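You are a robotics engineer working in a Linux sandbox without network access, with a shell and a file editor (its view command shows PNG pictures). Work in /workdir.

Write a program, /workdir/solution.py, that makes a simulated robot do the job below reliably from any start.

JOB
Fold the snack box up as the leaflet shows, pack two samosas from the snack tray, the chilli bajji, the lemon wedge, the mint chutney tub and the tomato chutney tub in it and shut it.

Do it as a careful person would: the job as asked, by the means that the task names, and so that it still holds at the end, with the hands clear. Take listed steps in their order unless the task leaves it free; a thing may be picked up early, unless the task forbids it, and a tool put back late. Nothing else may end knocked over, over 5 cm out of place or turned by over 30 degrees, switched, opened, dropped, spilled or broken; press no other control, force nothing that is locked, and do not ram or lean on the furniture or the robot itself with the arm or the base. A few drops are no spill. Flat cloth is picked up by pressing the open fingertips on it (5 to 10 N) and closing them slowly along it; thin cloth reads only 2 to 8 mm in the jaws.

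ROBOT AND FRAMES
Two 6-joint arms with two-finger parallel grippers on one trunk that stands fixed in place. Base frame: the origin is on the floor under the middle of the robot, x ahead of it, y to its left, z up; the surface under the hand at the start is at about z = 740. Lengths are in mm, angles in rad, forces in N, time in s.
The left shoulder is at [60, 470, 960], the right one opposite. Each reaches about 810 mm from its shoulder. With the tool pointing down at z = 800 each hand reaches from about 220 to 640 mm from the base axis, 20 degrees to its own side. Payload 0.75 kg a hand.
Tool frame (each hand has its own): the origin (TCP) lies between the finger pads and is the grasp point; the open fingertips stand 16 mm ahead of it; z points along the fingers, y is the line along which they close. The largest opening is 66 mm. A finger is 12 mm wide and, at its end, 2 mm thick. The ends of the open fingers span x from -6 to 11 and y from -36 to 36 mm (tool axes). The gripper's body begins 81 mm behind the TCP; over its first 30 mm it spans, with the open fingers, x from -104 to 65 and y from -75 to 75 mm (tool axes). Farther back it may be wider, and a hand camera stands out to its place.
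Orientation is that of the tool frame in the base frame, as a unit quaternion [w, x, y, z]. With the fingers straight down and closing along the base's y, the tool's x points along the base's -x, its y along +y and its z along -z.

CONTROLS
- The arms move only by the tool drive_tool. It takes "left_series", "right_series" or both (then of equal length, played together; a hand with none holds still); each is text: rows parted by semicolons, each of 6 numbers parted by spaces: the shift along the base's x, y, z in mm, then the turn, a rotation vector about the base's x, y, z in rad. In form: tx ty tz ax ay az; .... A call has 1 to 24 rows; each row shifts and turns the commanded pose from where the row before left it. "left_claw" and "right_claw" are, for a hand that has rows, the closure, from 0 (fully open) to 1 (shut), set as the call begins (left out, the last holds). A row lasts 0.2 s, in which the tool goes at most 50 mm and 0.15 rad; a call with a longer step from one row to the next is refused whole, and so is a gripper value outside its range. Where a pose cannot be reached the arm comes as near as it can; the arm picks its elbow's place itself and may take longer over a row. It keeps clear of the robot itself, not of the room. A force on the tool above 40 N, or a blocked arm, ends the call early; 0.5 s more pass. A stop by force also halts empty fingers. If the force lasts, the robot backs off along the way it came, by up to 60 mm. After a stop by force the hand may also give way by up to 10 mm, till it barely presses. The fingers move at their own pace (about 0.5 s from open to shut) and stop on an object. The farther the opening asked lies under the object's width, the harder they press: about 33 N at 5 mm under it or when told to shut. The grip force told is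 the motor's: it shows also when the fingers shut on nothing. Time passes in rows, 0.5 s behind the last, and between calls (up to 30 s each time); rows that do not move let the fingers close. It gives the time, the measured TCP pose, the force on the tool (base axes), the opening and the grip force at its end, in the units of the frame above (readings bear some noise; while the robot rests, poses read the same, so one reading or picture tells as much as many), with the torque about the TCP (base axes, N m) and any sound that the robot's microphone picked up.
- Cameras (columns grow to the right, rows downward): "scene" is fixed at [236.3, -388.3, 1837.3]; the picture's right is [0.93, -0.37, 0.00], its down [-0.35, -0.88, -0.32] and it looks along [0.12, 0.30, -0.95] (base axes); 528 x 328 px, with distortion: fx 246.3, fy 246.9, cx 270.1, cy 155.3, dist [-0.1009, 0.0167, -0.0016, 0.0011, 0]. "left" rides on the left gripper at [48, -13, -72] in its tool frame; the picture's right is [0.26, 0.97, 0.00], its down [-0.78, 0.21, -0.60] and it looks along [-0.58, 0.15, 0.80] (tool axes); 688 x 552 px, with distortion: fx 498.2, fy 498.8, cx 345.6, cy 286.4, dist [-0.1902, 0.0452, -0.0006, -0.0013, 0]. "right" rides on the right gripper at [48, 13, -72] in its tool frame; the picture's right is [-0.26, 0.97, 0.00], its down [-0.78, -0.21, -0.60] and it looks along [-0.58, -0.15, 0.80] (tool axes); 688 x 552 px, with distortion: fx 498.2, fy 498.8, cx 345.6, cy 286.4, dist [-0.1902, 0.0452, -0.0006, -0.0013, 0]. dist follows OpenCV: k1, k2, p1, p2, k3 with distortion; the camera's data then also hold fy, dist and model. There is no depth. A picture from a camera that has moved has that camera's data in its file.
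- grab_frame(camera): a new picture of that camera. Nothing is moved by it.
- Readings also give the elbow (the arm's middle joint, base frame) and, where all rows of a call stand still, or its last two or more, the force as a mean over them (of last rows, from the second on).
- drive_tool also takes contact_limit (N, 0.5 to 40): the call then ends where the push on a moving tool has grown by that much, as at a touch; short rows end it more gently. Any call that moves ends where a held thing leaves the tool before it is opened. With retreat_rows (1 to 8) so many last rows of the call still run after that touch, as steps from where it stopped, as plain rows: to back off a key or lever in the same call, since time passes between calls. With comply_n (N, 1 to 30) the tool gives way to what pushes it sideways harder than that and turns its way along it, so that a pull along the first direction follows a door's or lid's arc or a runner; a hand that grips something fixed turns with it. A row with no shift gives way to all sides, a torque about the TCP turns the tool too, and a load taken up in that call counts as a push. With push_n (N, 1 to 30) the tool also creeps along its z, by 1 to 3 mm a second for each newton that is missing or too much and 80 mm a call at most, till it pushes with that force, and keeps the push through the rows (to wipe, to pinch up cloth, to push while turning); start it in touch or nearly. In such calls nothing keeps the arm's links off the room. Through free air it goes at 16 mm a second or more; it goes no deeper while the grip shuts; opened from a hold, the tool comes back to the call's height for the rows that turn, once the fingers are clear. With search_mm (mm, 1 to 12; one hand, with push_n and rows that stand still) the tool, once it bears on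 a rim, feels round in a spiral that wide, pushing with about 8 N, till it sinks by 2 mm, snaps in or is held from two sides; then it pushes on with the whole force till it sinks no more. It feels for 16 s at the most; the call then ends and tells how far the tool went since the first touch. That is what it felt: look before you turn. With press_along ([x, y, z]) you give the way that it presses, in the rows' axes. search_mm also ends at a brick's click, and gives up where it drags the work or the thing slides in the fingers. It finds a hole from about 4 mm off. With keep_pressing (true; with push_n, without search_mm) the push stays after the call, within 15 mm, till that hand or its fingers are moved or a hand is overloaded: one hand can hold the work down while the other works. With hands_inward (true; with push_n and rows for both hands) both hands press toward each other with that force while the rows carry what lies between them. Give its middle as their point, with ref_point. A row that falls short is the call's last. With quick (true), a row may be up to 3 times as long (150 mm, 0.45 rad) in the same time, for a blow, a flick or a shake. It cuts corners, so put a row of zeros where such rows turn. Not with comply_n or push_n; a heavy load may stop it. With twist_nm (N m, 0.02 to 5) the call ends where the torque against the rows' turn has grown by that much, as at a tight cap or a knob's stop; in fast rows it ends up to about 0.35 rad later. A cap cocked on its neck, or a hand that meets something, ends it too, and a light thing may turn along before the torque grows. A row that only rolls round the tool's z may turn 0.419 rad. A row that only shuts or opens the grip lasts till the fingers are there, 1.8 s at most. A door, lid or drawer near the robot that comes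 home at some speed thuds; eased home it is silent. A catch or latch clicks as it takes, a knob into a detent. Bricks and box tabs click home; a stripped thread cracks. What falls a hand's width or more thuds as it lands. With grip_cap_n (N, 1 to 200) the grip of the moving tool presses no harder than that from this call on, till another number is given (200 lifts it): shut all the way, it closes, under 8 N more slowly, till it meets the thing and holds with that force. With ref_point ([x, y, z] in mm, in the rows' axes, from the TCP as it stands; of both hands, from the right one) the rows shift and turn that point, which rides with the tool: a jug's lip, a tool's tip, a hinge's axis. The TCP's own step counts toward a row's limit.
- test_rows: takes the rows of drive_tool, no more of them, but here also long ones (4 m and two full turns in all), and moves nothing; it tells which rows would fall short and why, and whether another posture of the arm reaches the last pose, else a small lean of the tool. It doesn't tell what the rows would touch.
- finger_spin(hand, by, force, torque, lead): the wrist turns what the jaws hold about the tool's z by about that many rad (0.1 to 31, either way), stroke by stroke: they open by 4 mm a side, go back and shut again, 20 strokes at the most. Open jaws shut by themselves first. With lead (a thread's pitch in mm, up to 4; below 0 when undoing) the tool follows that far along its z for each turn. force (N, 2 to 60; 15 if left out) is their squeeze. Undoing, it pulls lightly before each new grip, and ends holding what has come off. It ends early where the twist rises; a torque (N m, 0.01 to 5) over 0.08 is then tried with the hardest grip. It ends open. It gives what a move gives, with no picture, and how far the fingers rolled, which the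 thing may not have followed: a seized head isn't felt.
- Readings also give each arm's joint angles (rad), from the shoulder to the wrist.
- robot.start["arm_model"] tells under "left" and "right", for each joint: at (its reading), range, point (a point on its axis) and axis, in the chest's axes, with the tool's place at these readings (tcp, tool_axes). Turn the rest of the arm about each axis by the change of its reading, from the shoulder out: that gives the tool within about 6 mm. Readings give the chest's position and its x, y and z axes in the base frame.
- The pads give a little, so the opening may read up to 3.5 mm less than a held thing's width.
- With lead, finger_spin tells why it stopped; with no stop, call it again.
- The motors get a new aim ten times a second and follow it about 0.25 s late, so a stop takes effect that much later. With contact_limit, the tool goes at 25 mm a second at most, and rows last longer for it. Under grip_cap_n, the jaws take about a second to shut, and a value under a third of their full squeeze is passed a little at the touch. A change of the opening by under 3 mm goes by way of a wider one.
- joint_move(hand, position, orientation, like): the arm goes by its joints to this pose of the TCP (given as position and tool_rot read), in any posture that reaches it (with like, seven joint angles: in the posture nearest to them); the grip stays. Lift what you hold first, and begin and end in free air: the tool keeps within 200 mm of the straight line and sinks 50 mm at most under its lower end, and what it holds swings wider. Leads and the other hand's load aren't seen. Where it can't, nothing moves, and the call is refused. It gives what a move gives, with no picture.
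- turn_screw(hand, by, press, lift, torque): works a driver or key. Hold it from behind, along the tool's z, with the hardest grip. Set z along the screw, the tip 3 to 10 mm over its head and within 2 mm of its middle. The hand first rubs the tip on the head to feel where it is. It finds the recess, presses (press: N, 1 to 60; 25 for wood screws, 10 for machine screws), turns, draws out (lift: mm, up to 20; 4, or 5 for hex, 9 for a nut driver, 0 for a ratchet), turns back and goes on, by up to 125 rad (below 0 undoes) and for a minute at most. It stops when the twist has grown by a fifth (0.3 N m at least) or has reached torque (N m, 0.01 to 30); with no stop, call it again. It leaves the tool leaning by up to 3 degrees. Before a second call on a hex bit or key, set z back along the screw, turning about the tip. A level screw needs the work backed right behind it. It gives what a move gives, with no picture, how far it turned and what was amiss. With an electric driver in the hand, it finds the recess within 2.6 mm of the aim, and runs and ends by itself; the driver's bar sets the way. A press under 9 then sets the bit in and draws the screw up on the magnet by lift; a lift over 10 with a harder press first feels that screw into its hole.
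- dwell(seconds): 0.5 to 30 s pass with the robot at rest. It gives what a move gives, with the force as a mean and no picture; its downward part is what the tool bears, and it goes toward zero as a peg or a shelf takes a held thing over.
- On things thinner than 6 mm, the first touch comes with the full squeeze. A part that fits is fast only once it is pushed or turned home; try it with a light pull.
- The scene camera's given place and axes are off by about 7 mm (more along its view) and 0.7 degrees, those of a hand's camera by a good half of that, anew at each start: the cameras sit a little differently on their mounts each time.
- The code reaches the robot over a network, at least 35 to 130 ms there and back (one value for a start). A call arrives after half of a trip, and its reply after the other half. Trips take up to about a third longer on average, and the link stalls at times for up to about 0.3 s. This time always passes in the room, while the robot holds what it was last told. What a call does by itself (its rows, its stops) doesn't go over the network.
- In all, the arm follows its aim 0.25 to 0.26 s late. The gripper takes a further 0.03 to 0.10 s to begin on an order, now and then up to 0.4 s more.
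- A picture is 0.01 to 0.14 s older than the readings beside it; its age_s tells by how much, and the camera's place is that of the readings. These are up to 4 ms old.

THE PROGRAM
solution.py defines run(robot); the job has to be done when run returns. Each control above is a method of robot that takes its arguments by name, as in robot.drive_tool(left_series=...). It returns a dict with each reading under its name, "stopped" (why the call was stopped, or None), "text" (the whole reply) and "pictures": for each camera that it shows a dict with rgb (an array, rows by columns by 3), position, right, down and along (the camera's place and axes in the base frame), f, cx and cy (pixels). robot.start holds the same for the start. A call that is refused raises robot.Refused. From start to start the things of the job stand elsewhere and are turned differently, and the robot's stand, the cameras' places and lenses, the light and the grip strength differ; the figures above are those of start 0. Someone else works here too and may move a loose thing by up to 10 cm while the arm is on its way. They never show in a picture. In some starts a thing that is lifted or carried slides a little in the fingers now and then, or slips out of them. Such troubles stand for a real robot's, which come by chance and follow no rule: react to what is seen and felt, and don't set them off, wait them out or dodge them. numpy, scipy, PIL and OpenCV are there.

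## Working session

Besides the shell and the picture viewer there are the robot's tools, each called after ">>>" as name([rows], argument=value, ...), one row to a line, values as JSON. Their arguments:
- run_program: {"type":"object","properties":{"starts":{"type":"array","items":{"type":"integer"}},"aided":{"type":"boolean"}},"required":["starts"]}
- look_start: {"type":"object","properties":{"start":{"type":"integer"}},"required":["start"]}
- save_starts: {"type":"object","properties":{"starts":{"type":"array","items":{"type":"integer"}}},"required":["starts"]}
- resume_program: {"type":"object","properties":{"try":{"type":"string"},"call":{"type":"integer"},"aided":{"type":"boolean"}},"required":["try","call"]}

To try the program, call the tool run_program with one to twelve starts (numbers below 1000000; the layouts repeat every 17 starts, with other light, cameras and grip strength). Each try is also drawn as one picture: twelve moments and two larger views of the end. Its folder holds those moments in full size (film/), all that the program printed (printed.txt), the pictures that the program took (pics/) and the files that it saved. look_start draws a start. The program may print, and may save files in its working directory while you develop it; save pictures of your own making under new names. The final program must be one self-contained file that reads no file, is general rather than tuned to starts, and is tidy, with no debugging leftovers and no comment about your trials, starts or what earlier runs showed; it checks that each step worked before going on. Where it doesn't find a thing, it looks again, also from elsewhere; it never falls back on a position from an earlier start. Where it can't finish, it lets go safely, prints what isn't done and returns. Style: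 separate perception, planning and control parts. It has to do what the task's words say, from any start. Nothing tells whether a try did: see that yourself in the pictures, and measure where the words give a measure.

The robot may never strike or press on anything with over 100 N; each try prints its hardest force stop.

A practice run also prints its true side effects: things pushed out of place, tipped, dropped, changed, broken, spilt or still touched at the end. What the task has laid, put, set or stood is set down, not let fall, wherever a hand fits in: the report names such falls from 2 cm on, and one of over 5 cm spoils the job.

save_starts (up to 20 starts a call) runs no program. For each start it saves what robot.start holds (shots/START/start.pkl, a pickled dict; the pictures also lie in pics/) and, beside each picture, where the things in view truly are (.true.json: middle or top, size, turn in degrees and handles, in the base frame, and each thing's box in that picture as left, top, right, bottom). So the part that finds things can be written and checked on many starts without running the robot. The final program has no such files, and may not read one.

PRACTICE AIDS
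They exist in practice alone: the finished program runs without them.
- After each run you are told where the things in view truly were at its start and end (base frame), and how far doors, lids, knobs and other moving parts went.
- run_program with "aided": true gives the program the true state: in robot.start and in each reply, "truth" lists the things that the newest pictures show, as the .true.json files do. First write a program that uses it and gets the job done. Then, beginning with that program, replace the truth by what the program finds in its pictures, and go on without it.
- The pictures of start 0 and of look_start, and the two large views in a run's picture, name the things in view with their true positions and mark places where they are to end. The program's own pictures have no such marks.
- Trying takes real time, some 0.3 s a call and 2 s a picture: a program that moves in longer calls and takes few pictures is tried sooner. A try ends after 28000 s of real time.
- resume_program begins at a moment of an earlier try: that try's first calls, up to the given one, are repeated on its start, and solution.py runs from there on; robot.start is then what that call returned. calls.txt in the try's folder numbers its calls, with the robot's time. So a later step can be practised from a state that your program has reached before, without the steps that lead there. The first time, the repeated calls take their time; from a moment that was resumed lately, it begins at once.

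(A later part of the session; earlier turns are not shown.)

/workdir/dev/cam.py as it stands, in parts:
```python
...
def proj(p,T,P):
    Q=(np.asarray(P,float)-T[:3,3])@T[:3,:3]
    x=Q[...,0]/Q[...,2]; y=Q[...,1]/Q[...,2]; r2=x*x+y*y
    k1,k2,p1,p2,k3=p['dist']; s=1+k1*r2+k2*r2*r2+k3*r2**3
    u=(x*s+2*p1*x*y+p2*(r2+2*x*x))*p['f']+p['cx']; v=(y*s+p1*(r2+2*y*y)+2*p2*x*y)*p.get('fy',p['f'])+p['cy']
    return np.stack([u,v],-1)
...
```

>>> run_program(starts=[1,9], aided=true)

```text
start 1: the program ran to its end; ended at 123 s after 88 calls; force stops 0; side effects: none; picture: runs/004_start1/film.png
truly, at the start (base frame, mm): snack box middle [469.0, 71.0, 741.0], turned -179.0 degrees; samosa middle [437.0, 501.0, 762.0], turned 178.0 degrees; snack box inside top [469.0, 70.0, 743.0], turned -179.0 degrees; samosa middle [504.0, 510.0, 762.0], turned 118.0 degrees; chilli bajji middle [371.0, 423.0, 756.0], turned -152.0 degrees; lemon wedge middle [340.0, 472.0, 755.0], turned -142.0 degrees; mint chutney tub middle [467.0, -361.0, 755.0], turned 55.0 degrees; tomato chutney tub middle [414.0, -472.0, 755.0], turned 47.0 degrees; snack tray middle [415.0, 479.0, 746.0], turned 118.0 degrees; snack box inner wall middle [465.0, 246.0, 741.0], turned to 0.0 degrees (shut 90.0, open 0.0); snack box wall top middle [465.0, 220.0, 741.0], turned to -0.0 degrees (shut 90.0, open 0.0); snack box front wall middle [466.0, 192.0, 741.0], turned to -0.0 degrees (shut 90.0, open 0.0); snack box right front ear middle [345.0, 191.0, 741.0], turned to -0.0 degrees (shut 90.0, open 0.0); snack box left front ear middle [586.0, 197.0, 741.0], turned to -0.0 degrees (shut 90.0, open 0.0); snack box right side middle [348.0, 69.0, 741.0], turned to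 0.0 degrees (shut 90.0, open 0.0); snack box left side middle [590.0, 74.0, 741.0], turned to 0.0 degrees (shut 90.0, open 0.0)
truly, at the end (base frame, mm): snack box middle [469.0, 71.0, 741.0], turned -179.0 degrees; samosa middle [437.0, 501.0, 762.0], turned 178.0 degrees; snack box inside top [469.0, 70.0, 743.0], turned -179.0 degrees; samosa middle [504.0, 510.0, 762.0], turned 118.0 degrees; chilli bajji middle [371.0, 423.0, 756.0], turned -152.0 degrees; lemon wedge middle [340.0, 472.0, 755.0], turned -142.0 degrees; mint chutney tub middle [467.0, -361.0, 755.0], turned 55.0 degrees; tomato chutney tub middle [414.0, -472.0, 755.0], turned 47.0 degrees; snack tray middle [415.0, 479.0, 746.0], turned 118.0 degrees; snack box lid flap middle [477.0, -276.0, 741.0], turned to 0.0 degrees (shut 90.0, open 0.0); snack box right lid wing middle [364.0, -171.0, 741.0], turned to 0.0 degrees (shut 90.0, open 0.0); snack box lid middle [475.0, -165.0, 741.0], turned to 0.0 degrees (shut 90.0, open 0.0); snack box inner wall middle [465.0, 246.0, 741.0], turned to 0.0 degrees (shut 90.0, open 0.0)
truly, parts that move: snack box inner wall turns from 90 (shut) to 0 (open) degrees: 0 at the start, 0 to 0 on the way, 0 at the end; snack box wall top turns from 90 (shut) to 0 (open) degrees: -0 at the start, -0 to -0 on the way, -0 at the end; snack box front wall turns from 90 (shut) to 0 (open) degrees: -0 at the start, -0 to -0 on the way, -0 at the end; snack box right front ear turns from 90 (shut) to 0 (open) degrees: -0 at the start, -0 to -0 on the way, -0 at the end; snack box left front ear turns from 90 (shut) to 0 (open) degrees: -0 at the start, -0 to -0 on the way, -0 at the end; snack box right side turns from 90 (shut) to 0 (open) degrees: 0 at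 the start, 0 to 0 on the way, 0 at the end; snack box left side turns from 90 (shut) to 0 (open) degrees: 0 at the start, 0 to 0 on the way, 0 at the end; snack box right back ear turns from 90 (shut) to 0 (open) degrees: 0 at the start, 0 to 0 on the way, 0 at the end
-90.54 798.39] [ -6.73  -3.26 -15.89] [-1.68  0.97 -0.24] [2.9, 3.5, -3.4] None 75.7
right [ 330. -450. 1000.] [-2.5  2.5 -4.6] [-0.46  0.92  0.  ] [1.1, 0.9, -3.6] None 80.9
right [ 330. -450. 1000.] [-2.4  2.4 -4.4] [-0.46  0.92  0.  ] [1.6, 1.7, -4.4] None 82.0
left [329.24 306.99 838.32] [1.56 2.51 5.68] [-0.34 -0.52  0.87] [2.0, 1.5, 4.0] None 85.3
left [337.87 240.11 800.62] [-6.37 38.79 20.88] [-26.07   5.05   0.87] [-2.8, 4.4, 2.3] None 88.2
left [295.22 123.7  807.49] [ 31.88 131.7   17.21] [-13.96  13.25  -0.48] [0.0, 0.8, 2.9] None 90.8
left [380.77 177.22 844.76] [-52.27  78.08 -19.16] [-10.59  13.5  -36.25] [0.9, -1.0, 2.0] None 93.0
left [386.35 275.72 841.34] [-53.95  76.58 -19.34] [  3.85  18.59 -35.17] [-5.3, -0.7, 2.1] None 98.0
left [351.03 156.68 833.19] [-49.13  81.32 -21.59] [-28.85 -12.88 -22.68] [5.8, -2.6, -3.1] None 104.8
left [237.27  81.75 832.02] [ 37.03 133.15 -16.62] [ -2.13   6.04 -43.36] [2.6, 0.3, 3.4] None 108.1
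left [275.04 208.39 844.43] [ 27.36 132.61 -19.33] [ -1.15  12.67 -43.09] [-2.9, -0.7, -2.0] None 111.2
left [402.6  257.97 866.91] [ 29.   134.53 -20.21] [  7.63  27.26 -34.44] [-7.0, 1.4, 1.4] None 115.3
left [548.05 149.36 857.96] [ 30.05 138.44  13.04] [ 31.35  11.6  -21.95] [-33.0, 17.2, 11.6] None 120.0
left [389.31  91.64 886.57] [ 25.79 143.46 -28.47] [  6.1   35.62 -23.87] [9.3, -4.5, -2.1] None 124.6
left [323.62 301.34 817.05] [ 24.78 137.76 -19.05] [ 27.43  24.79 -21.21] [5.5, -0.8, -4.0] None 128.9
left [487.66 252.72 890.34] [ 21.04 141.28 -21.84] [ 22.05  26.01 -24.72] [-9.6, 3.2, 0.4] None 132.3
left [208.21 216.28 848.04] [ 26.69 140.12 -15.24] [  0.16  18.82 -37.47] [4.6, 0.8, -0.2] None 137.7
left [394.99 150.51 838.28] [ 23.41 142.69 -19.18] [ 17.72  23.9  -29.59] [-7.8, 3.6, 1.3] None 142.7
left [374.92 102.18 889.02] [ 25.68 141.42 -23.32] [-17.77   7.79 -37.19] [5.6, -0.9, -2.9] None 148.9
left [374.92 102.18 889.02] [ 25.48 141.32 -23.22] [-17.98   8.06 -36.67] [4.7, -0.4, -2.0] None 151.5
left [374.92 102.18 889.02] [ 25.38 141.22 -23.22] [-17.98   8.06 -36.67] [4.5, -1.1, -2.3] None 154.3
left [374.92 102.18 889.02] [ 25.18 141.22 -23.12] [-18.01   8.04 -36.66] [5.1, -1.0, -1.7] None 156.9
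left [374.92 102.18 889.02] [ 24.78 141.12 -23.02] [-18.01   8.04 -36.66] [5.2, -0.8, -3.2] None 159.3
left [374.92 102.18 889.02] [ 24.58 141.12 -23.02] [-18.01   8.04 -36.66] [5.4, -0.2, -2.7] None 161.7
left [ 330.  450. 1000.] [ 25.  134.5 -18.5] [-15.36  32.13 -23.22] [-6.9, -2.6, -2.5] None 166.3

start 9: the program ran to its end; ended at 140 s after 91 calls; force stops 0; side effects: none; picture: runs/004_start9/film.png
truly, at the start (base frame, mm): snack box middle [362.0, -20.0, 741.0], turned 165.0 degrees; samosa middle [375.0, 367.0, 762.0], turned -128.0 degrees; snack box inside top [361.0, -22.0, 743.0], turned 165.0 degrees; samosa middle [406.0, 426.0, 762.0], turned 172.0 degrees; chilli bajji middle [400.0, 268.0, 756.0], turned -98.0 degrees; lemon wedge middle [342.0, 271.0, 755.0], turned -88.0 degrees; mint chutney tub middle [549.0, -372.0, 755.0], turned -14.0 degrees; tomato chutney tub middle [376.0, -478.0, 755.0], turned -30.0 degrees; snack tray middle [380.0, 337.0, 746.0], turned 172.0 degrees; snack box back wall middle [329.0, -137.0, 741.0], turned to -0.0 degrees (shut 90.0, open 0.0); snack box right back ear middle [214.0, -104.0, 741.0], turned to 0.0 degrees (shut 90.0, open 0.0); snack box inner wall middle [408.0, 148.0, 741.0], turned to 0.0 degrees (shut 90.0, open 0.0); snack box left back ear middle [446.0, -168.0, 741.0], turned to 0.0 degrees (shut 90.0, open 0.0); snack box lid middle [299.0, -248.0, 741.0], turned to 0.0 degrees (shut 90.0, open 0.0); snack box wall top middle [401.0, 122.0, 741.0], turned to -0.0 degrees (shut 90.0, open 0.0); snack box right side middle [245.0, 12.0, 741.0], turned to 0.0 degrees (shut 90.0, open 0.0)
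truly, at the end (base frame, mm): snack box middle [362.0, -20.0, 741.0], turned 165.0 degrees; samosa middle [375.0, 367.0, 762.0], turned -128.0 degrees; snack box inside top [361.0, -22.0, 743.0], turned 165.0 degrees; samosa middle [406.0, 426.0, 762.0], turned 172.0 degrees; chilli bajji middle [400.0, 268.0, 756.0], turned -98.0 degrees; lemon wedge middle [342.0, 271.0, 755.0], turned -88.0 degrees; mint chutney tub middle [549.0, -372.0, 755.0], turned -14.0 degrees; tomato chutney tub middle [376.0, -478.0, 755.0], turned -30.0 degrees; snack box lid flap middle [269.0, -355.0, 741.0], turned to 0.0 degrees (shut 90.0, open 0.0); snack tray middle [380.0, 337.0, 746.0], turned 172.0 degrees; snack box lid middle [299.0, -248.0, 741.0], turned to 0.0 degrees (shut 90.0, open 0.0); snack box left lid wing middle [405.0, -281.0, 741.0], turned to 0.0 degrees (shut 90.0, open 0.0); snack box right lid wing middle [191.0, -222.0, 741.0], turned to 0.0 degrees (shut 90.0, open 0.0); snack box back wall middle [329.0, -137.0, 741.0], turned to -0.0 degrees (shut 90.0, open 0.0); snack box left back ear middle [446.0, -168.0, 741.0], turned to 0.0 degrees (shut 90.0, open 0.0); snack box right back ear middle [214.0, -104.0, 741.0], turned to 0.0 degrees (shut 90.0, open 0.0)
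truly, parts that move: snack box back wall turns from 90 (shut) to 0 (open) degrees: -0 at the start, -0 to -0 on the way, -0 at the end; snack box right back ear turns from 90 (shut) to 0 (open) degrees: 0 at the start, 0 to 0 on the way, 0 at the end; snack box inner wall turns from 90 (shut) to 0 (open) degrees: 0 at the start, 0 to 0 on the way, 0 at the end; snack box left back ear turns from 90 (shut) to 0 (open) degrees: 0 at the start, 0 to 0 on the way, 0 at the end; snack box lid turns from 90 (shut) to 0 (open) degrees: 0 at the start, 0 to 0 on the way, 0 at the end; snack box wall top turns from 90 (shut) to 0 (open) degrees: -0 at the start, -0 to -0 on the way, -0 at the end; snack box right side turns from 90 (shut) to 0 (open) degrees: 0 at the start, 0 to 0 on the way, 0 at the end; snack box left side turns from 90 (shut) to 0 (open) degrees: 0 at the start, 0 to 0 on the way, 0 at the end
] [-48.58   5.98 -16.35] [ -0.82  26.69 -66.7 ] [-3.0, -5.1, 1.0] None 78.7
right [319.18 -45.08 872.15] [-48.78   6.08 -16.35] [ -0.92  26.82 -66.71] [-2.7, -4.8, 0.3] None 81.1
right [ 330. -450. 1000.] [-46.2  10.9 -13.6] [-25.62  12.87 -66.45] [3.3, 0.3, -2.7] None 85.6
right [ 330. -450. 1000.] [-46.1  10.8 -13.5] [-25.62  12.87 -66.45] [2.1, 2.1, -3.1] None 87.3
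left [265.95 193.36 875.96] [-1.85  5.94  1.54] [-0.24  1.02  0.51] [-3.9, 4.8, -0.2] None 90.6
left [362.96  52.37 834.98] [-0.76  6.13 -1.38] [-0.29  0.81  0.02] [-5.5, 7.8, 0.6] None 94.6
left [343.78 132.52 844.06] [-3.28  0.38 -6.56] [ 0.17  1.18 -0.44] [6.3, -7.7, -3.5] None 97.5
left [376.94  99.75 792.24] [-2.04  6.35 -0.74] [ 1.36 -0.58  0.07] [-3.5, 5.3, 3.3] None 103.7
left [343.35 -23.65 807.13] [11.35 54.45 -9.33] [-8.8  23.78 68.64] [0.9, -2.6, -1.2] None 111.1
left [307.65 150.55 848.69] [  9.55  56.45 -10.19] [12.15 -6.19 71.32] [-1.7, 2.9, -3.1] None 117.2
left [305.83 373.61 859.22] [ 8.97 50.69 -2.42] [25.93 42.04 53.99] [-5.7, -1.8, 1.7] None 121.8
left [365.49 -47.12 809.12] [10.51 76.52 -7.02] [16.05 -2.64 69.26] [-8.0, 13.0, 1.4] None 126.8
left [387.42 -68.75 821.38] [  9.58  78.25 -20.98] [ 7.75  0.09 71.57] [9.0, -14.6, -3.3] None 130.7
left [432.72 104.58 800.46] [  6.28  73.62 -12.66] [-7.72 -7.69 70.17] [5.8, -6.4, -5.2] None 135.0
left [267.26 124.72 857.27] [ 8.54 72.98 -6.77] [15.26 17.32 67.1 ] [6.4, -6.0, -2.1] None 143.0
left [380.38 165.46 862.4 ] [ 7.62 71.54 -7.5 ] [ 4.26 -1.54 71.21] [4.7, -6.5, -2.6] None 149.5
left [331.78 106.33 818.67] [11.22 73.57  1.03] [-6.92 -8.09 70.84] [1.1, -1.1, 3.4] None 153.0
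left [221.13  -5.75 849.7 ] [11.57 78.25 -3.7 ] [-18.4   -2.58  68.42] [-0.6, 8.0, 1.1] None 157.4
left [275.25 -46.14 874.59] [ 7.05 75.04 -4.99] [10.98 -3.42 70.25] [-5.3, 11.2, -0.5] None 160.8
left [449.38  38.48 793.09] [ 3.82 75.02 -5.79] [20.42 40.88 55.68] [-7.3, 4.7, 3.2] None 164.9
left [449.38  38.48 793.09] [ 4.32 73.62 -5.99] [20.08 40.83 55.38] [-1.8, 1.4, 1.5] None 167.9
left [449.38  38.48 793.09] [ 5.32 73.52 -5.99] [19.83 40.75 55.52] [-0.9, 0.7, 2.2] None 170.5
left [449.38  38.48 793.09] [ 4.82 73.32 -5.89] [19.88 40.93 55.3 ] [-2.2, 1.5, 1.5] None 173.2
left [449.38  38.48 793.09] [ 5.02 74.52 -6.59] [20.12 40.73 55.58] [-5.3, 2.5, 1.4] None 175.7
left [449.38  38.48 793.09] [ 5.12 74.52 -6.59] [20.12 40.73 55.58] [-4.7, 2.3, 1.9] None 178.4
left [ 330.  450. 1000.] [ 7.3 69.2 -7. ] [23.6   7.22 66.53] [0.1, -0.9, -4.2] None 184.0
```

```bash
cd /workdir; cat > dev/f2.py <<'EOF'
import sys,pickle; sys.path.insert(0,'dev')
from cam import *; from kin import *
np.set_printoptions(precision=2,suppress=True,linewidth=200)
L=pickle.load(open('runs/004_start9/log.pkl','rb'))
ims=[]
for e in [L[i] for i in(15,16,17,18,19,20)]:
    print(e['h'],e['r'][e['h']+'_gripper_width'])
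    im=(255*(e['pic']['rgb']/255.)**0.5).astype(np.uint8); ims.append(im)
cv2.imwrite('v/a.png',np.vstack([np.hstack(ims[i:i+3]) for i in(0,3)])[:,:,::-1])
print(L[-1]['r']['text'])
print([ (i,l) for i,e in enumerate(L) for l in e['r']['text'].split('\n') if not l.startswith(('left_','right_','t:','chest')) and 'allow' not in l][:6])
print(L[-1]['r'].keys())
EOF
python3 dev/f2.py
```

```text
right 66.1
right 53.2
right 40.1
right 25.7
right 13.2
right 0.1
t: 135.4
left_position: [454.5, 113.0, 786.5]
left_tool_rot: [0.014, -0.027, 0.966, -0.259]
left_contact_force: [-4.7, 2.3, 1.9]
left_mean force: [-4.57, 2.49, 1.76]
left_ft_torque: [-0.04, -0.06, 0.12]
left_gripper_width: 0.0
left_grip_force: 25.7
left_joint angles: [0.588, 0.686, 0.0, 1.59, 0.709, 0.648, 0.115]
left_elbow: [256.1, 338.7, 1153.3]
right_position: [283.8, -440.4, 988.9]
right_tool_rot: [-0.102, 0.543, 0.808, -0.206]
right_contact_force: [0.3, 1.2, -1.3]
right_mean force: [0.73, 0.03, -0.27]
right_ft_torque: [0.01, -0.02, -0.05]
right_gripper_width: 66.0
right_grip_force: 0.2
right_joint angles: [0.241, -0.108, 0.0, 2.009, -0.124, 1.689, 1.436]
right_elbow: [87.4, -464.1, 1263.9]
left joints allow a turn about the tool's z of: [3.142, -2.967]
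chest position: [0.1, 0.0, 960.0]
chest axes: [[1.0, 0.0, 0.0], [0.0, 1.0, 0.0], [0.0, 0.0, 1.0]]
[(13, 'right hand out of reach, approached as far as the arm can: row 10 (row 10: joint 4 at its end (1 is at the shoulder); short by 8.0 mm and 0.052 rad)'), (14, 'right hand out of reach, approached as far as the arm can: row 5 (row 5: joint 4 at its end (1 is at the shoulder); short by 11.0 mm and 0.105 rad)'), (25, "left hand out of reach, approached as far as the arm can: row 1 (row 1: the arm can't take that pose from this posture; short by 4.0 mm and 0.087 rad)"), (28, 'left hand out of reach, approached as far as the arm can: row 16 (row 16: joint 2 at its end (1 is at the shoulder); short by 5.0 mm and 0.017 rad)')]
dict_keys(['stopped', 'text', 't', 'left_position', 'left_tool_rot', 'left_contact_force', 'left_mean force', 'left_ft_torque', 'left_gripper_width', 'left_grip_force', 'left_joint angles', 'left_elbow', 'right_position', 'right_tool_rot', 'right_contact_force', 'right_mean force', 'right_ft_torque', 'right_gripper_width', 'right_grip_force', 'right_joint angles', 'right_elbow', "left joints allow a turn about the tool's z of", 'chest position', 'chest axes'])
```

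View /workdir/v/a.png

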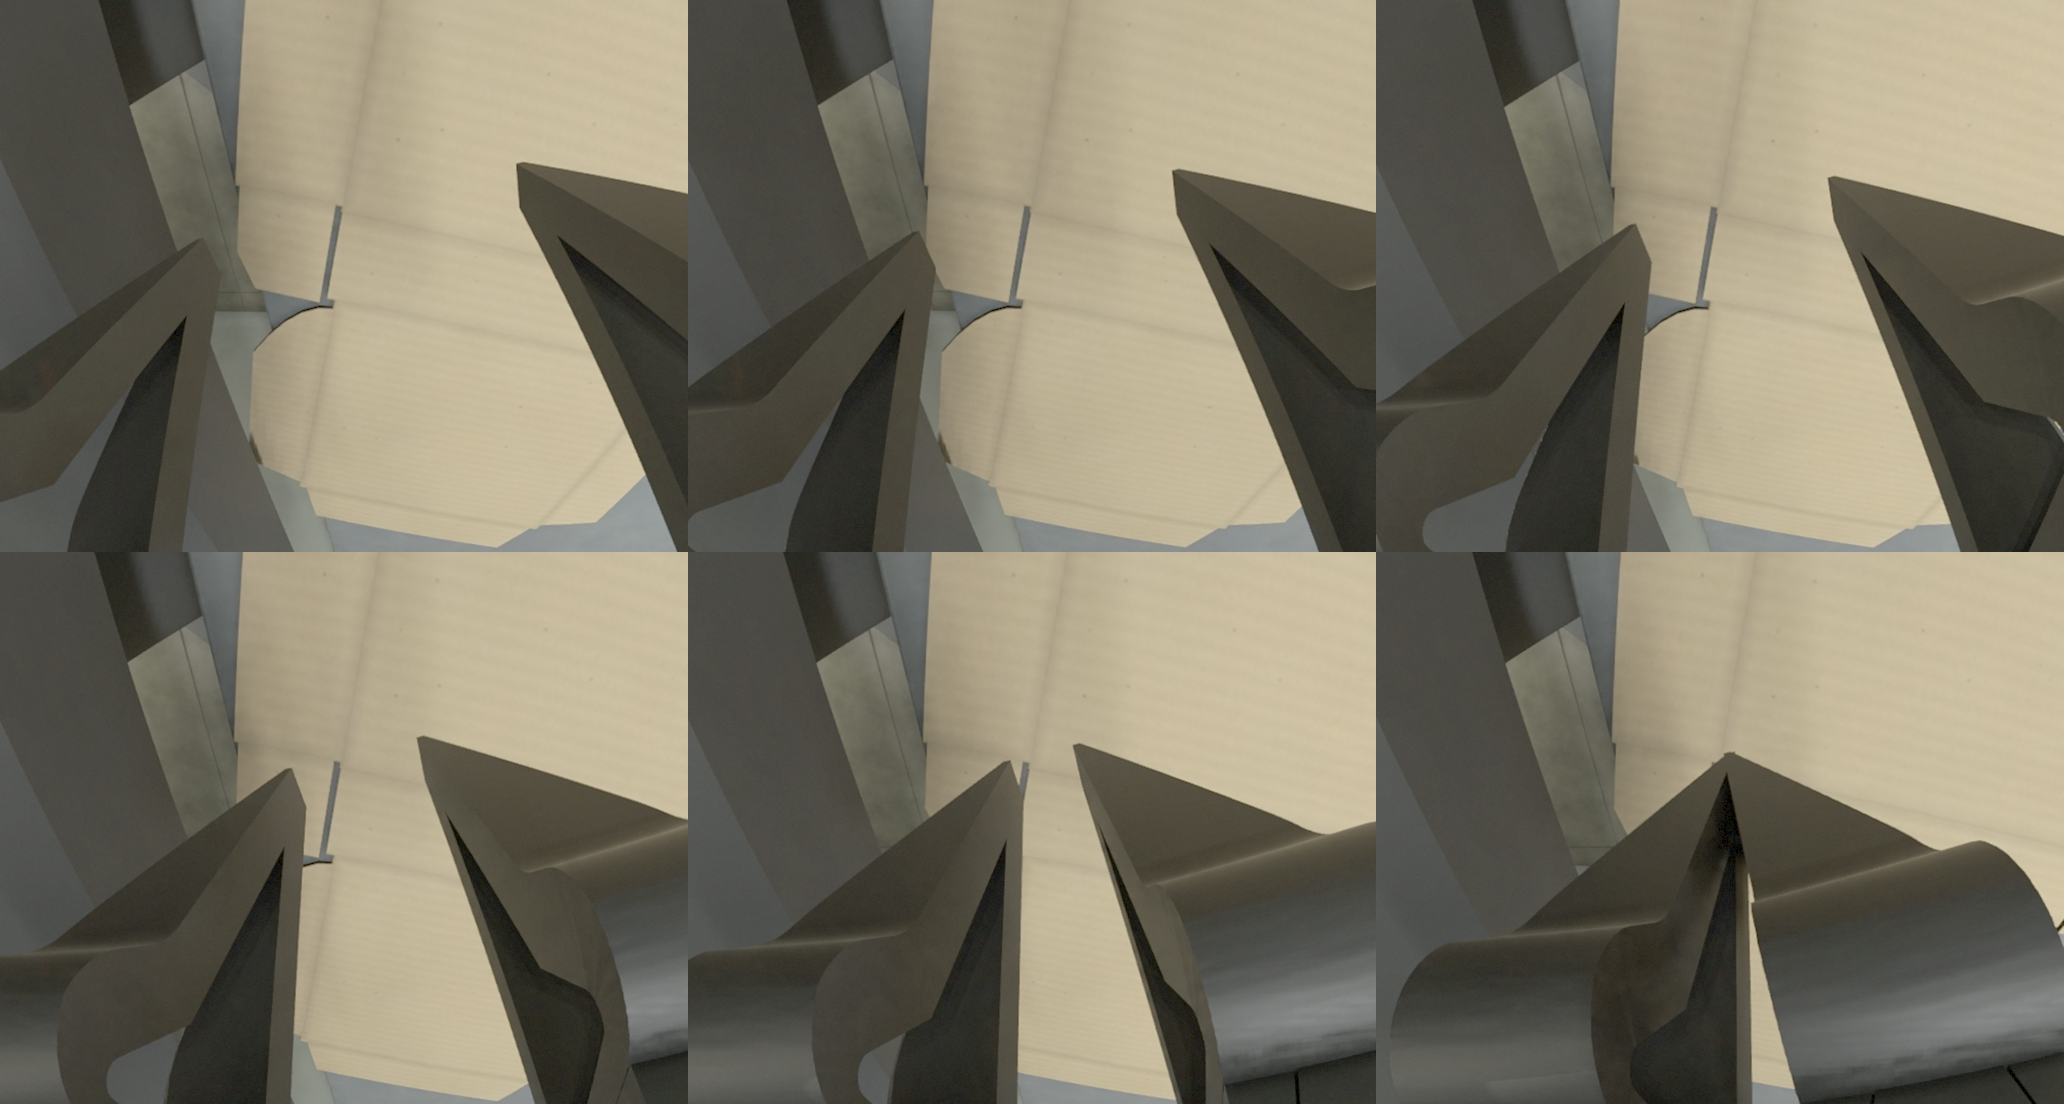

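```bash
cd /workdir; cat > dev/f3.py <<'EOF'
import sys,pickle; sys.path.insert(0,'dev')
from cam import *; from kin import *
from scipy.optimize import least_squares
from scipy.ndimage import map_coordinates
np.set_printoptions(precision=2,suppress=True,linewidth=200)
views=[];cams=[]
def nominal(h):
    s=SIDE[h]; al=np.array([-0.5775,-0.153*s,0.802]); ri=np.array([-0.256*s,0.9667,0]); al/=np.linalg.norm(al); ri-=al*(al@ri); ri/=np.linalg.norm(ri)
    return mk(np.array([ri,np.cross(al,ri),al]).T,[48.4,12.8*s,-72.3])
idx={}
def add(s,h,p,w):
    if (s,h) not in idx: idx[s,h]=len(cams); cams.append(h)
    g=np.log(cv2.GaussianBlur(p['rgb'].astype(np.float32).mean(2),(0,0),0.8)+40)
    views.append((idx[s,h],p,g,w))
for s in range(17):
    d=pickle.load(open(f'shots/{s}/start.pkl','rb'))
    for h in SIDE: add(s,h,d['pictures'][h],66)
for s in(1,9):
    L=pickle.load(open(f'runs/004_start{s}/log.pkl','rb'))
    for e in L[15:20]+L[36:41]: add(s,e['h'],e['pic'],round(e['r'][e['h']+'_gripper_width'],1))
def segs(g,w):
    a,b,x1,x2,y2,t,y0=g; out=[]
    for s in(-1,1):
        P=lambda x,y,z:[x,s*(w/2+y0+y),z]
        out+=[(P(-b,0,16),P(-x1,0,-40),.08,.7),(P(a,t,16),P(x2,y2,-20),.06,.75),(P(a,0,16),P(-b,0,16),.2,.8)]
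    return out
def pts(g,w):
    P=[];D=[]
    for A,B,u0,u1 in segs(g,w):
        A=np.array(A);B=np.array(B); u=np.linspace(u0,u1,10)[:,None]; P.append(A+u*(B-A)); D.append(np.tile((B-A)/np.linalg.norm(B-A),(10,1)))
    return np.vstack(P),np.vstack(D)
def camof(i,x): C=nominal(cams[i]); return mk(Rot.from_rotvec(np.radians(x[3:])).as_matrix()@C[:3,:3],C[:3,3]+x[:3])
g=np.array([6,6,22,16,16,2,0.]); X=np.zeros((len(cams),6))
# coarse shift search
def meas(v,g,x,r):
    i,p,im,w=v; P,D=pts(g,w); C=camof(i,x); uv=proj(p,C,P); t=proj(p,C,P+D)-uv; t/=np.linalg.norm(t,axis=1)[:,None]; n=np.c_[-t[:,1],t[:,0]]
    ins=proj(p,C,np.c_[P[:,0]*0,np.sign(P[:,1])*(w/2+2+(16-P[:,2])*.1),P[:,2]-6])-uv; n*=-np.sign((n*ins).sum(1))[:,None]
    k=np.arange(-r,r+1); S=uv[:,None]+k[None,:,None]*n[:,None]; pr=map_coordinates(im,[S[...,1],S[...,0]],order=1,mode='nearest'); d=np.gradient(pr,axis=1)
    j=np.clip(d.argmax(1),1,2*r-1); a,b,c=[d[np.arange(len(j)),j+o] for o in(-1,0,1)]; off=j-r+np.clip(.5*(a-c)/np.minimum(a-2*b+c,-1e-9),-.5,.5)
    ok=(b>0.05)&(uv[:,0]>5)&(uv[:,0]<682)&(uv[:,1]<546)
    return uv+off[:,None]*n,n,ok
for it,r in enumerate([45,30,20,10,6,4,4]):
    M=[meas(v,g,X[v[0]],r) for v in views]
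    def res(z):
        g=z[:7];X=z[7:].reshape(-1,6); o=[]
        for v,(q,n,ok) in zip(views,M): o.append(((proj(v[1],camof(v[0],X[v[0]]),pts(g,v[3])[0])-q)*n).sum(1)[ok])
        return np.r_[np.concatenate(o),(X/[2.3,2.3,2.3,.25,.25,.25]).ravel()*0.7]
    from scipy.sparse import lil_matrix
    n=sum(m[2].sum() for m in M); S=lil_matrix((n+X.size,7+X.size),dtype=int); k=0
    for v,m in zip(views,M): c=m[2].sum(); S[k:k+c,:7]=1; S[k:k+c,7+6*v[0]:13+6*v[0]]=1; k+=c
    for j in range(X.size): S[n+j,7+j]=1
    o=least_squares(res,np.r_[g,X.ravel()],jac_sparsity=S,loss='soft_l1' if r>8 else 'cauchy',f_scale=1,max_nfev=25,x_scale='jac'); g=o.x[:7];X=o.x[7:].reshape(-1,6)
    print(r,g,np.median(abs(o.fun[:n])),n)
print(X.mean(0),X.std(0)); print(X[:8]); 
pickle.dump({k:camof(i,X[i]) for k,i in idx.items()},open('dev/mounts.pkl','wb'))
ims=[]
for v in [views[i] for i in(0,13,37,48)]:
    im=(255*(v[1]['rgb']/255.)**0.6).astype(np.uint8)
    for q in proj(v[1],camof(v[0],X[v[0]]),pts(g,v[3])[0]): cv2.circle(im,tuple(q.round().astype(int)),1,(255,0,0),-1)
    ims.append(im[100:])
cv2.imwrite('v/a.png',np.vstack([np.hstack(ims[i:i+2]) for i in(0,2)])[:,:,::-1])
EOF
time python3 dev/f3.py
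```

```text
45 [ 6.07  3.58 12.27 14.58 11.89  0.52  0.59] 0.8643959070765534 3121
30 [ 6.74  3.77 12.88 15.28 11.7   0.37  0.65] 0.3022875036470247 3124
20 [ 7.6   2.89 11.98 16.16 11.74  0.37  0.67] 0.270672358092526 3114
10 [ 7.75  2.72 11.78 16.37 11.69  0.46  0.64] 0.25106676042321496 3086
6 [ 7.77  2.7  11.92 16.38 11.66  0.47  0.64] 0.20250152973883453 3031
4 [ 7.77  2.69 11.92 16.39 11.66  0.48  0.63] 0.1915708354345478 2996
4 [ 7.78  2.68 11.91 16.4  11.67  0.49  0.62] 0.18935906371579583 2991
[-0.75 -1.1  -3.18 -0.47  0.52 -0.32] [4.03 5.9  4.87 2.24 2.61 2.08]
[[ -0.23   1.43   2.94   2.02  -0.18   0.17]
 [ -1.21  -2.31  -1.81  -1.99  -0.54  -0.5 ]
 [  2.71   3.2  -10.42   1.27   0.55   0.67]
 [  0.92  -2.37  -5.65  -1.63   1.09  -0.42]
 [  1.52   8.1   -3.87   1.89  -0.36   3.11]
 [ -1.86 -22.05   5.24  -3.72  -1.63 -11.27]
 [  3.59   2.85  -4.57   1.68   0.06   0.62]
 [  6.8   -4.7   -9.67  -1.08   0.33  -0.35]]
real	0m20.024s
user	0m19.898s
sys	0m0.276s
```

View /workdir/v/a.png

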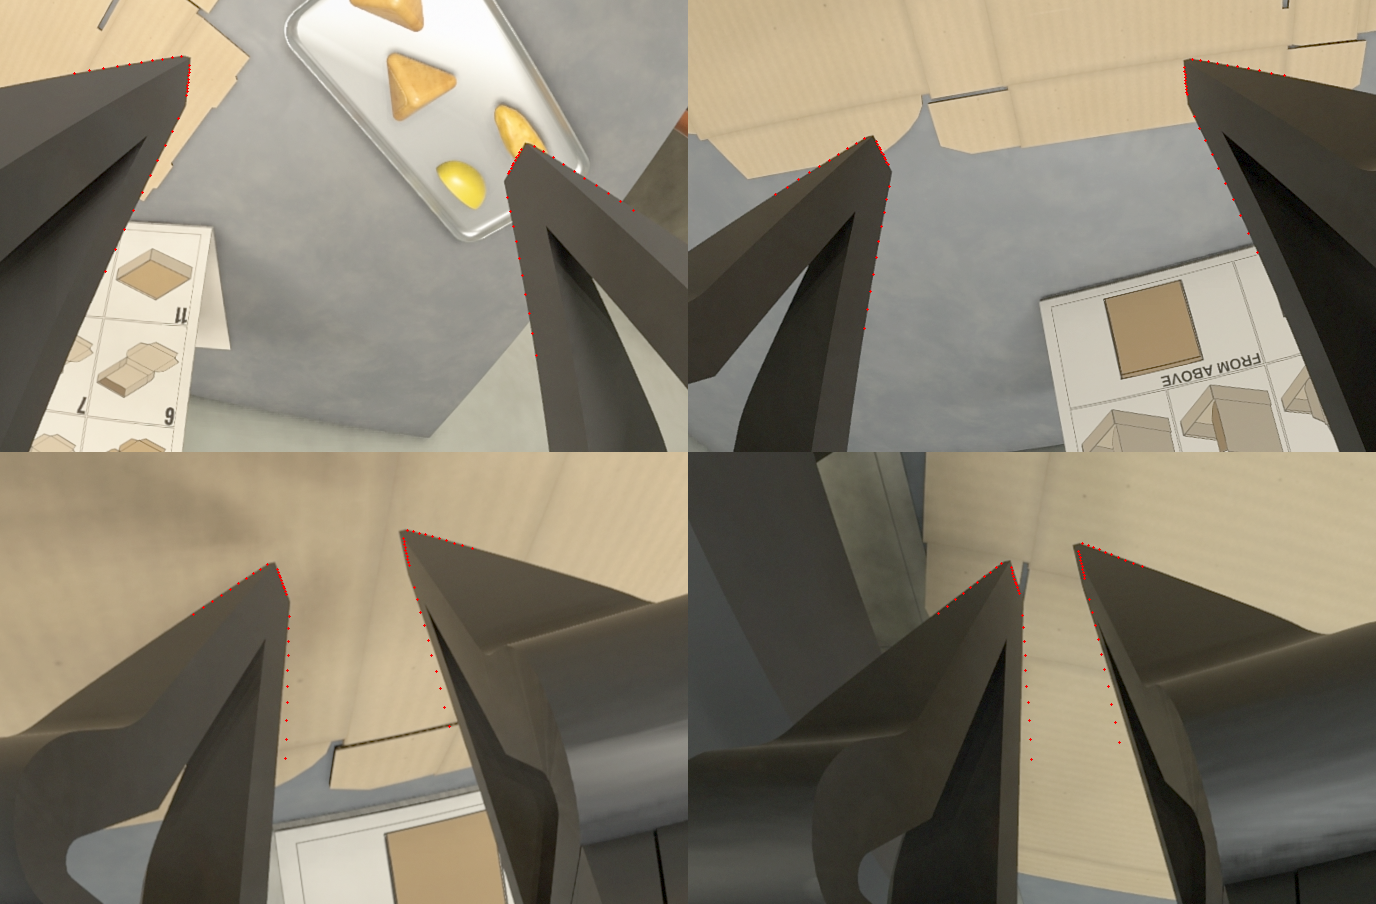

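```bash
cd /workdir; python3 - <<'EOF'
s=open('dev/f3.py').read()
s=s.replace("""    a,b,x1,x2,y2,t,y0=g; out=[]
    for s in(-1,1):
        P=lambda x,y,z:[x,s*(w/2+y0+y),z]
        out+=[(P(-b,0,16),P(-x1,0,-40),.08,.7),(P(a,t,16),P(x2,y2,-20),.06,.75),(P(a,0,16),P(-b,0,16),.2,.8)]""","""    out=[]
    for s,gg in zip((-1,1),g.reshape(2,-1)):
        a,b,x1,y1,x2,y2,t,y0,y3=gg
        P=lambda x,y,z:[x,s*(w/2+y0+y),z]
        out+=[(P(-b,y3,16),P(-x1,y1,-40),.1,.9),(P(a,t,16),P(x2,y2,-20),.06,.75),(P(a,0,16),P(-b,y3,16),.2,.8)]""")
s=s.replace("g=np.array([6,6,22,16,16,2,0.])","g=g0=np.array([6,6,16,1,16,13,2,0.,0]*2)")
s=s.replace("z[:7]","z[:18]").replace("z[7:]","z[18:]").replace("7+X.size","18+X.size").replace(":7]=1",":18]=1").replace("7+6*v[0]:13+6","18+6*v[0]:24+6").replace("7+j]","18+j]").replace("o.x[:7]","o.x[:18]").replace("o.x[7:]","o.x[18:]")
s=s.replace("return np.r_[np.concatenate(o),","e=np.concatenate(o); sc=max(r/8,0.7); e=np.sign(e)*sc*np.sqrt(np.log1p((e/sc)**2))\n        return np.r_[e,")
s=s.replace("loss='soft_l1' if r>8 else 'cauchy',f_scale=1,","").replace("[45,30,20,10,6,4,4]","[45,45,30,30,20,10,10,6,4,4]").replace("*0.7]","*1.0]")
open('dev/f3.py','w').write(s)
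EOF
time python3 dev/f3.py
```

```text
45 [ 8.41  2.45 21.87  5.92 16.2  17.58  3.07 -0.59  0.82  8.9   1.87 20.73  5.68 16.29 17.54  2.09 -0.29  0.69] 0.4853715123931577 3123
45 [ 8.27  1.25 21.8   5.71 15.79 17.74  2.11 -0.12 -0.09  8.54  1.09 21.13  5.59 15.45 18.44  1.68 -0.01 -0.08] 0.20945087130625029 3128
30 [ 8.54  1.17 21.37  5.57 16.05 17.45  1.98 -0.29 -0.06  8.53  1.19 21.23  5.58 15.78 17.92  2.05  0.25 -0.05] 0.1493920017303884 3121
30 [ 8.53  1.14 21.42  5.56 16.01 17.49  2.09 -0.33 -0.07  8.71  1.15 21.18  5.61 15.82 17.94  1.76  0.3  -0.04] 0.13772906813328273 3142
20 [ 8.7   1.01 21.24  5.59 16.14 17.44  2.01 -0.41 -0.05  8.65  1.1  21.36  5.62 15.92 17.82  2.05  0.37 -0.06] 0.11678220679897347 3111
10 [ 8.73  1.   21.14  5.53 16.15 17.35  2.01 -0.41 -0.05  8.68  1.11 21.37  5.61 15.93 17.78  2.    0.37 -0.06] 0.10719199962616066 3085
10 [ 8.73  1.   21.13  5.52 16.15 17.34  2.01 -0.41 -0.05  8.68  1.11 21.37  5.61 15.93 17.77  2.01  0.37 -0.06] 0.106052548208518 3087
6 [ 8.73  1.   21.05  5.49 16.16 17.31  2.01 -0.41 -0.05  8.67  1.11 21.3   5.57 15.95 17.72  2.04  0.37 -0.06] 0.10312817542003032 3078
4 [ 8.73  1.   21.03  5.48 16.16 17.3   2.01 -0.41 -0.05  8.67  1.11 21.29  5.57 15.94 17.73  2.03  0.37 -0.06] 0.10215744326145802 3071
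4 [ 8.73  1.   21.03  5.47 16.16 17.3   2.01 -0.41 -0.05  8.67  1.11 21.29  5.57 15.94 17.73  2.02  0.37 -0.06] 0.10206731049851538 3071
[ 0.   -0.   -0.25  0.   -0.   -0.  ] [3.54 2.51 3.72 0.23 0.15 0.23]
[[-0.21 -1.68  5.41  0.06  0.01 -0.47]
 [-1.3   1.71  0.56 -0.1  -0.27  0.25]
 [ 3.93  0.31 -7.25 -0.35 -0.03  0.1 ]
 [ 2.19  1.4  -2.31  0.12  0.39  0.26]
 [ 0.55  1.48 -3.9  -0.11 -0.06 -0.12]
 [-9.37 -7.26  7.01  0.12 -0.16  0.5 ]
 [ 4.11 -0.29 -1.94 -0.08 -0.05 -0.08]
 [ 7.85 -1.62 -7.07  0.18 -0.04  0.18]]
real	0m32.004s
user	0m32.012s
sys	0m0.180s
```

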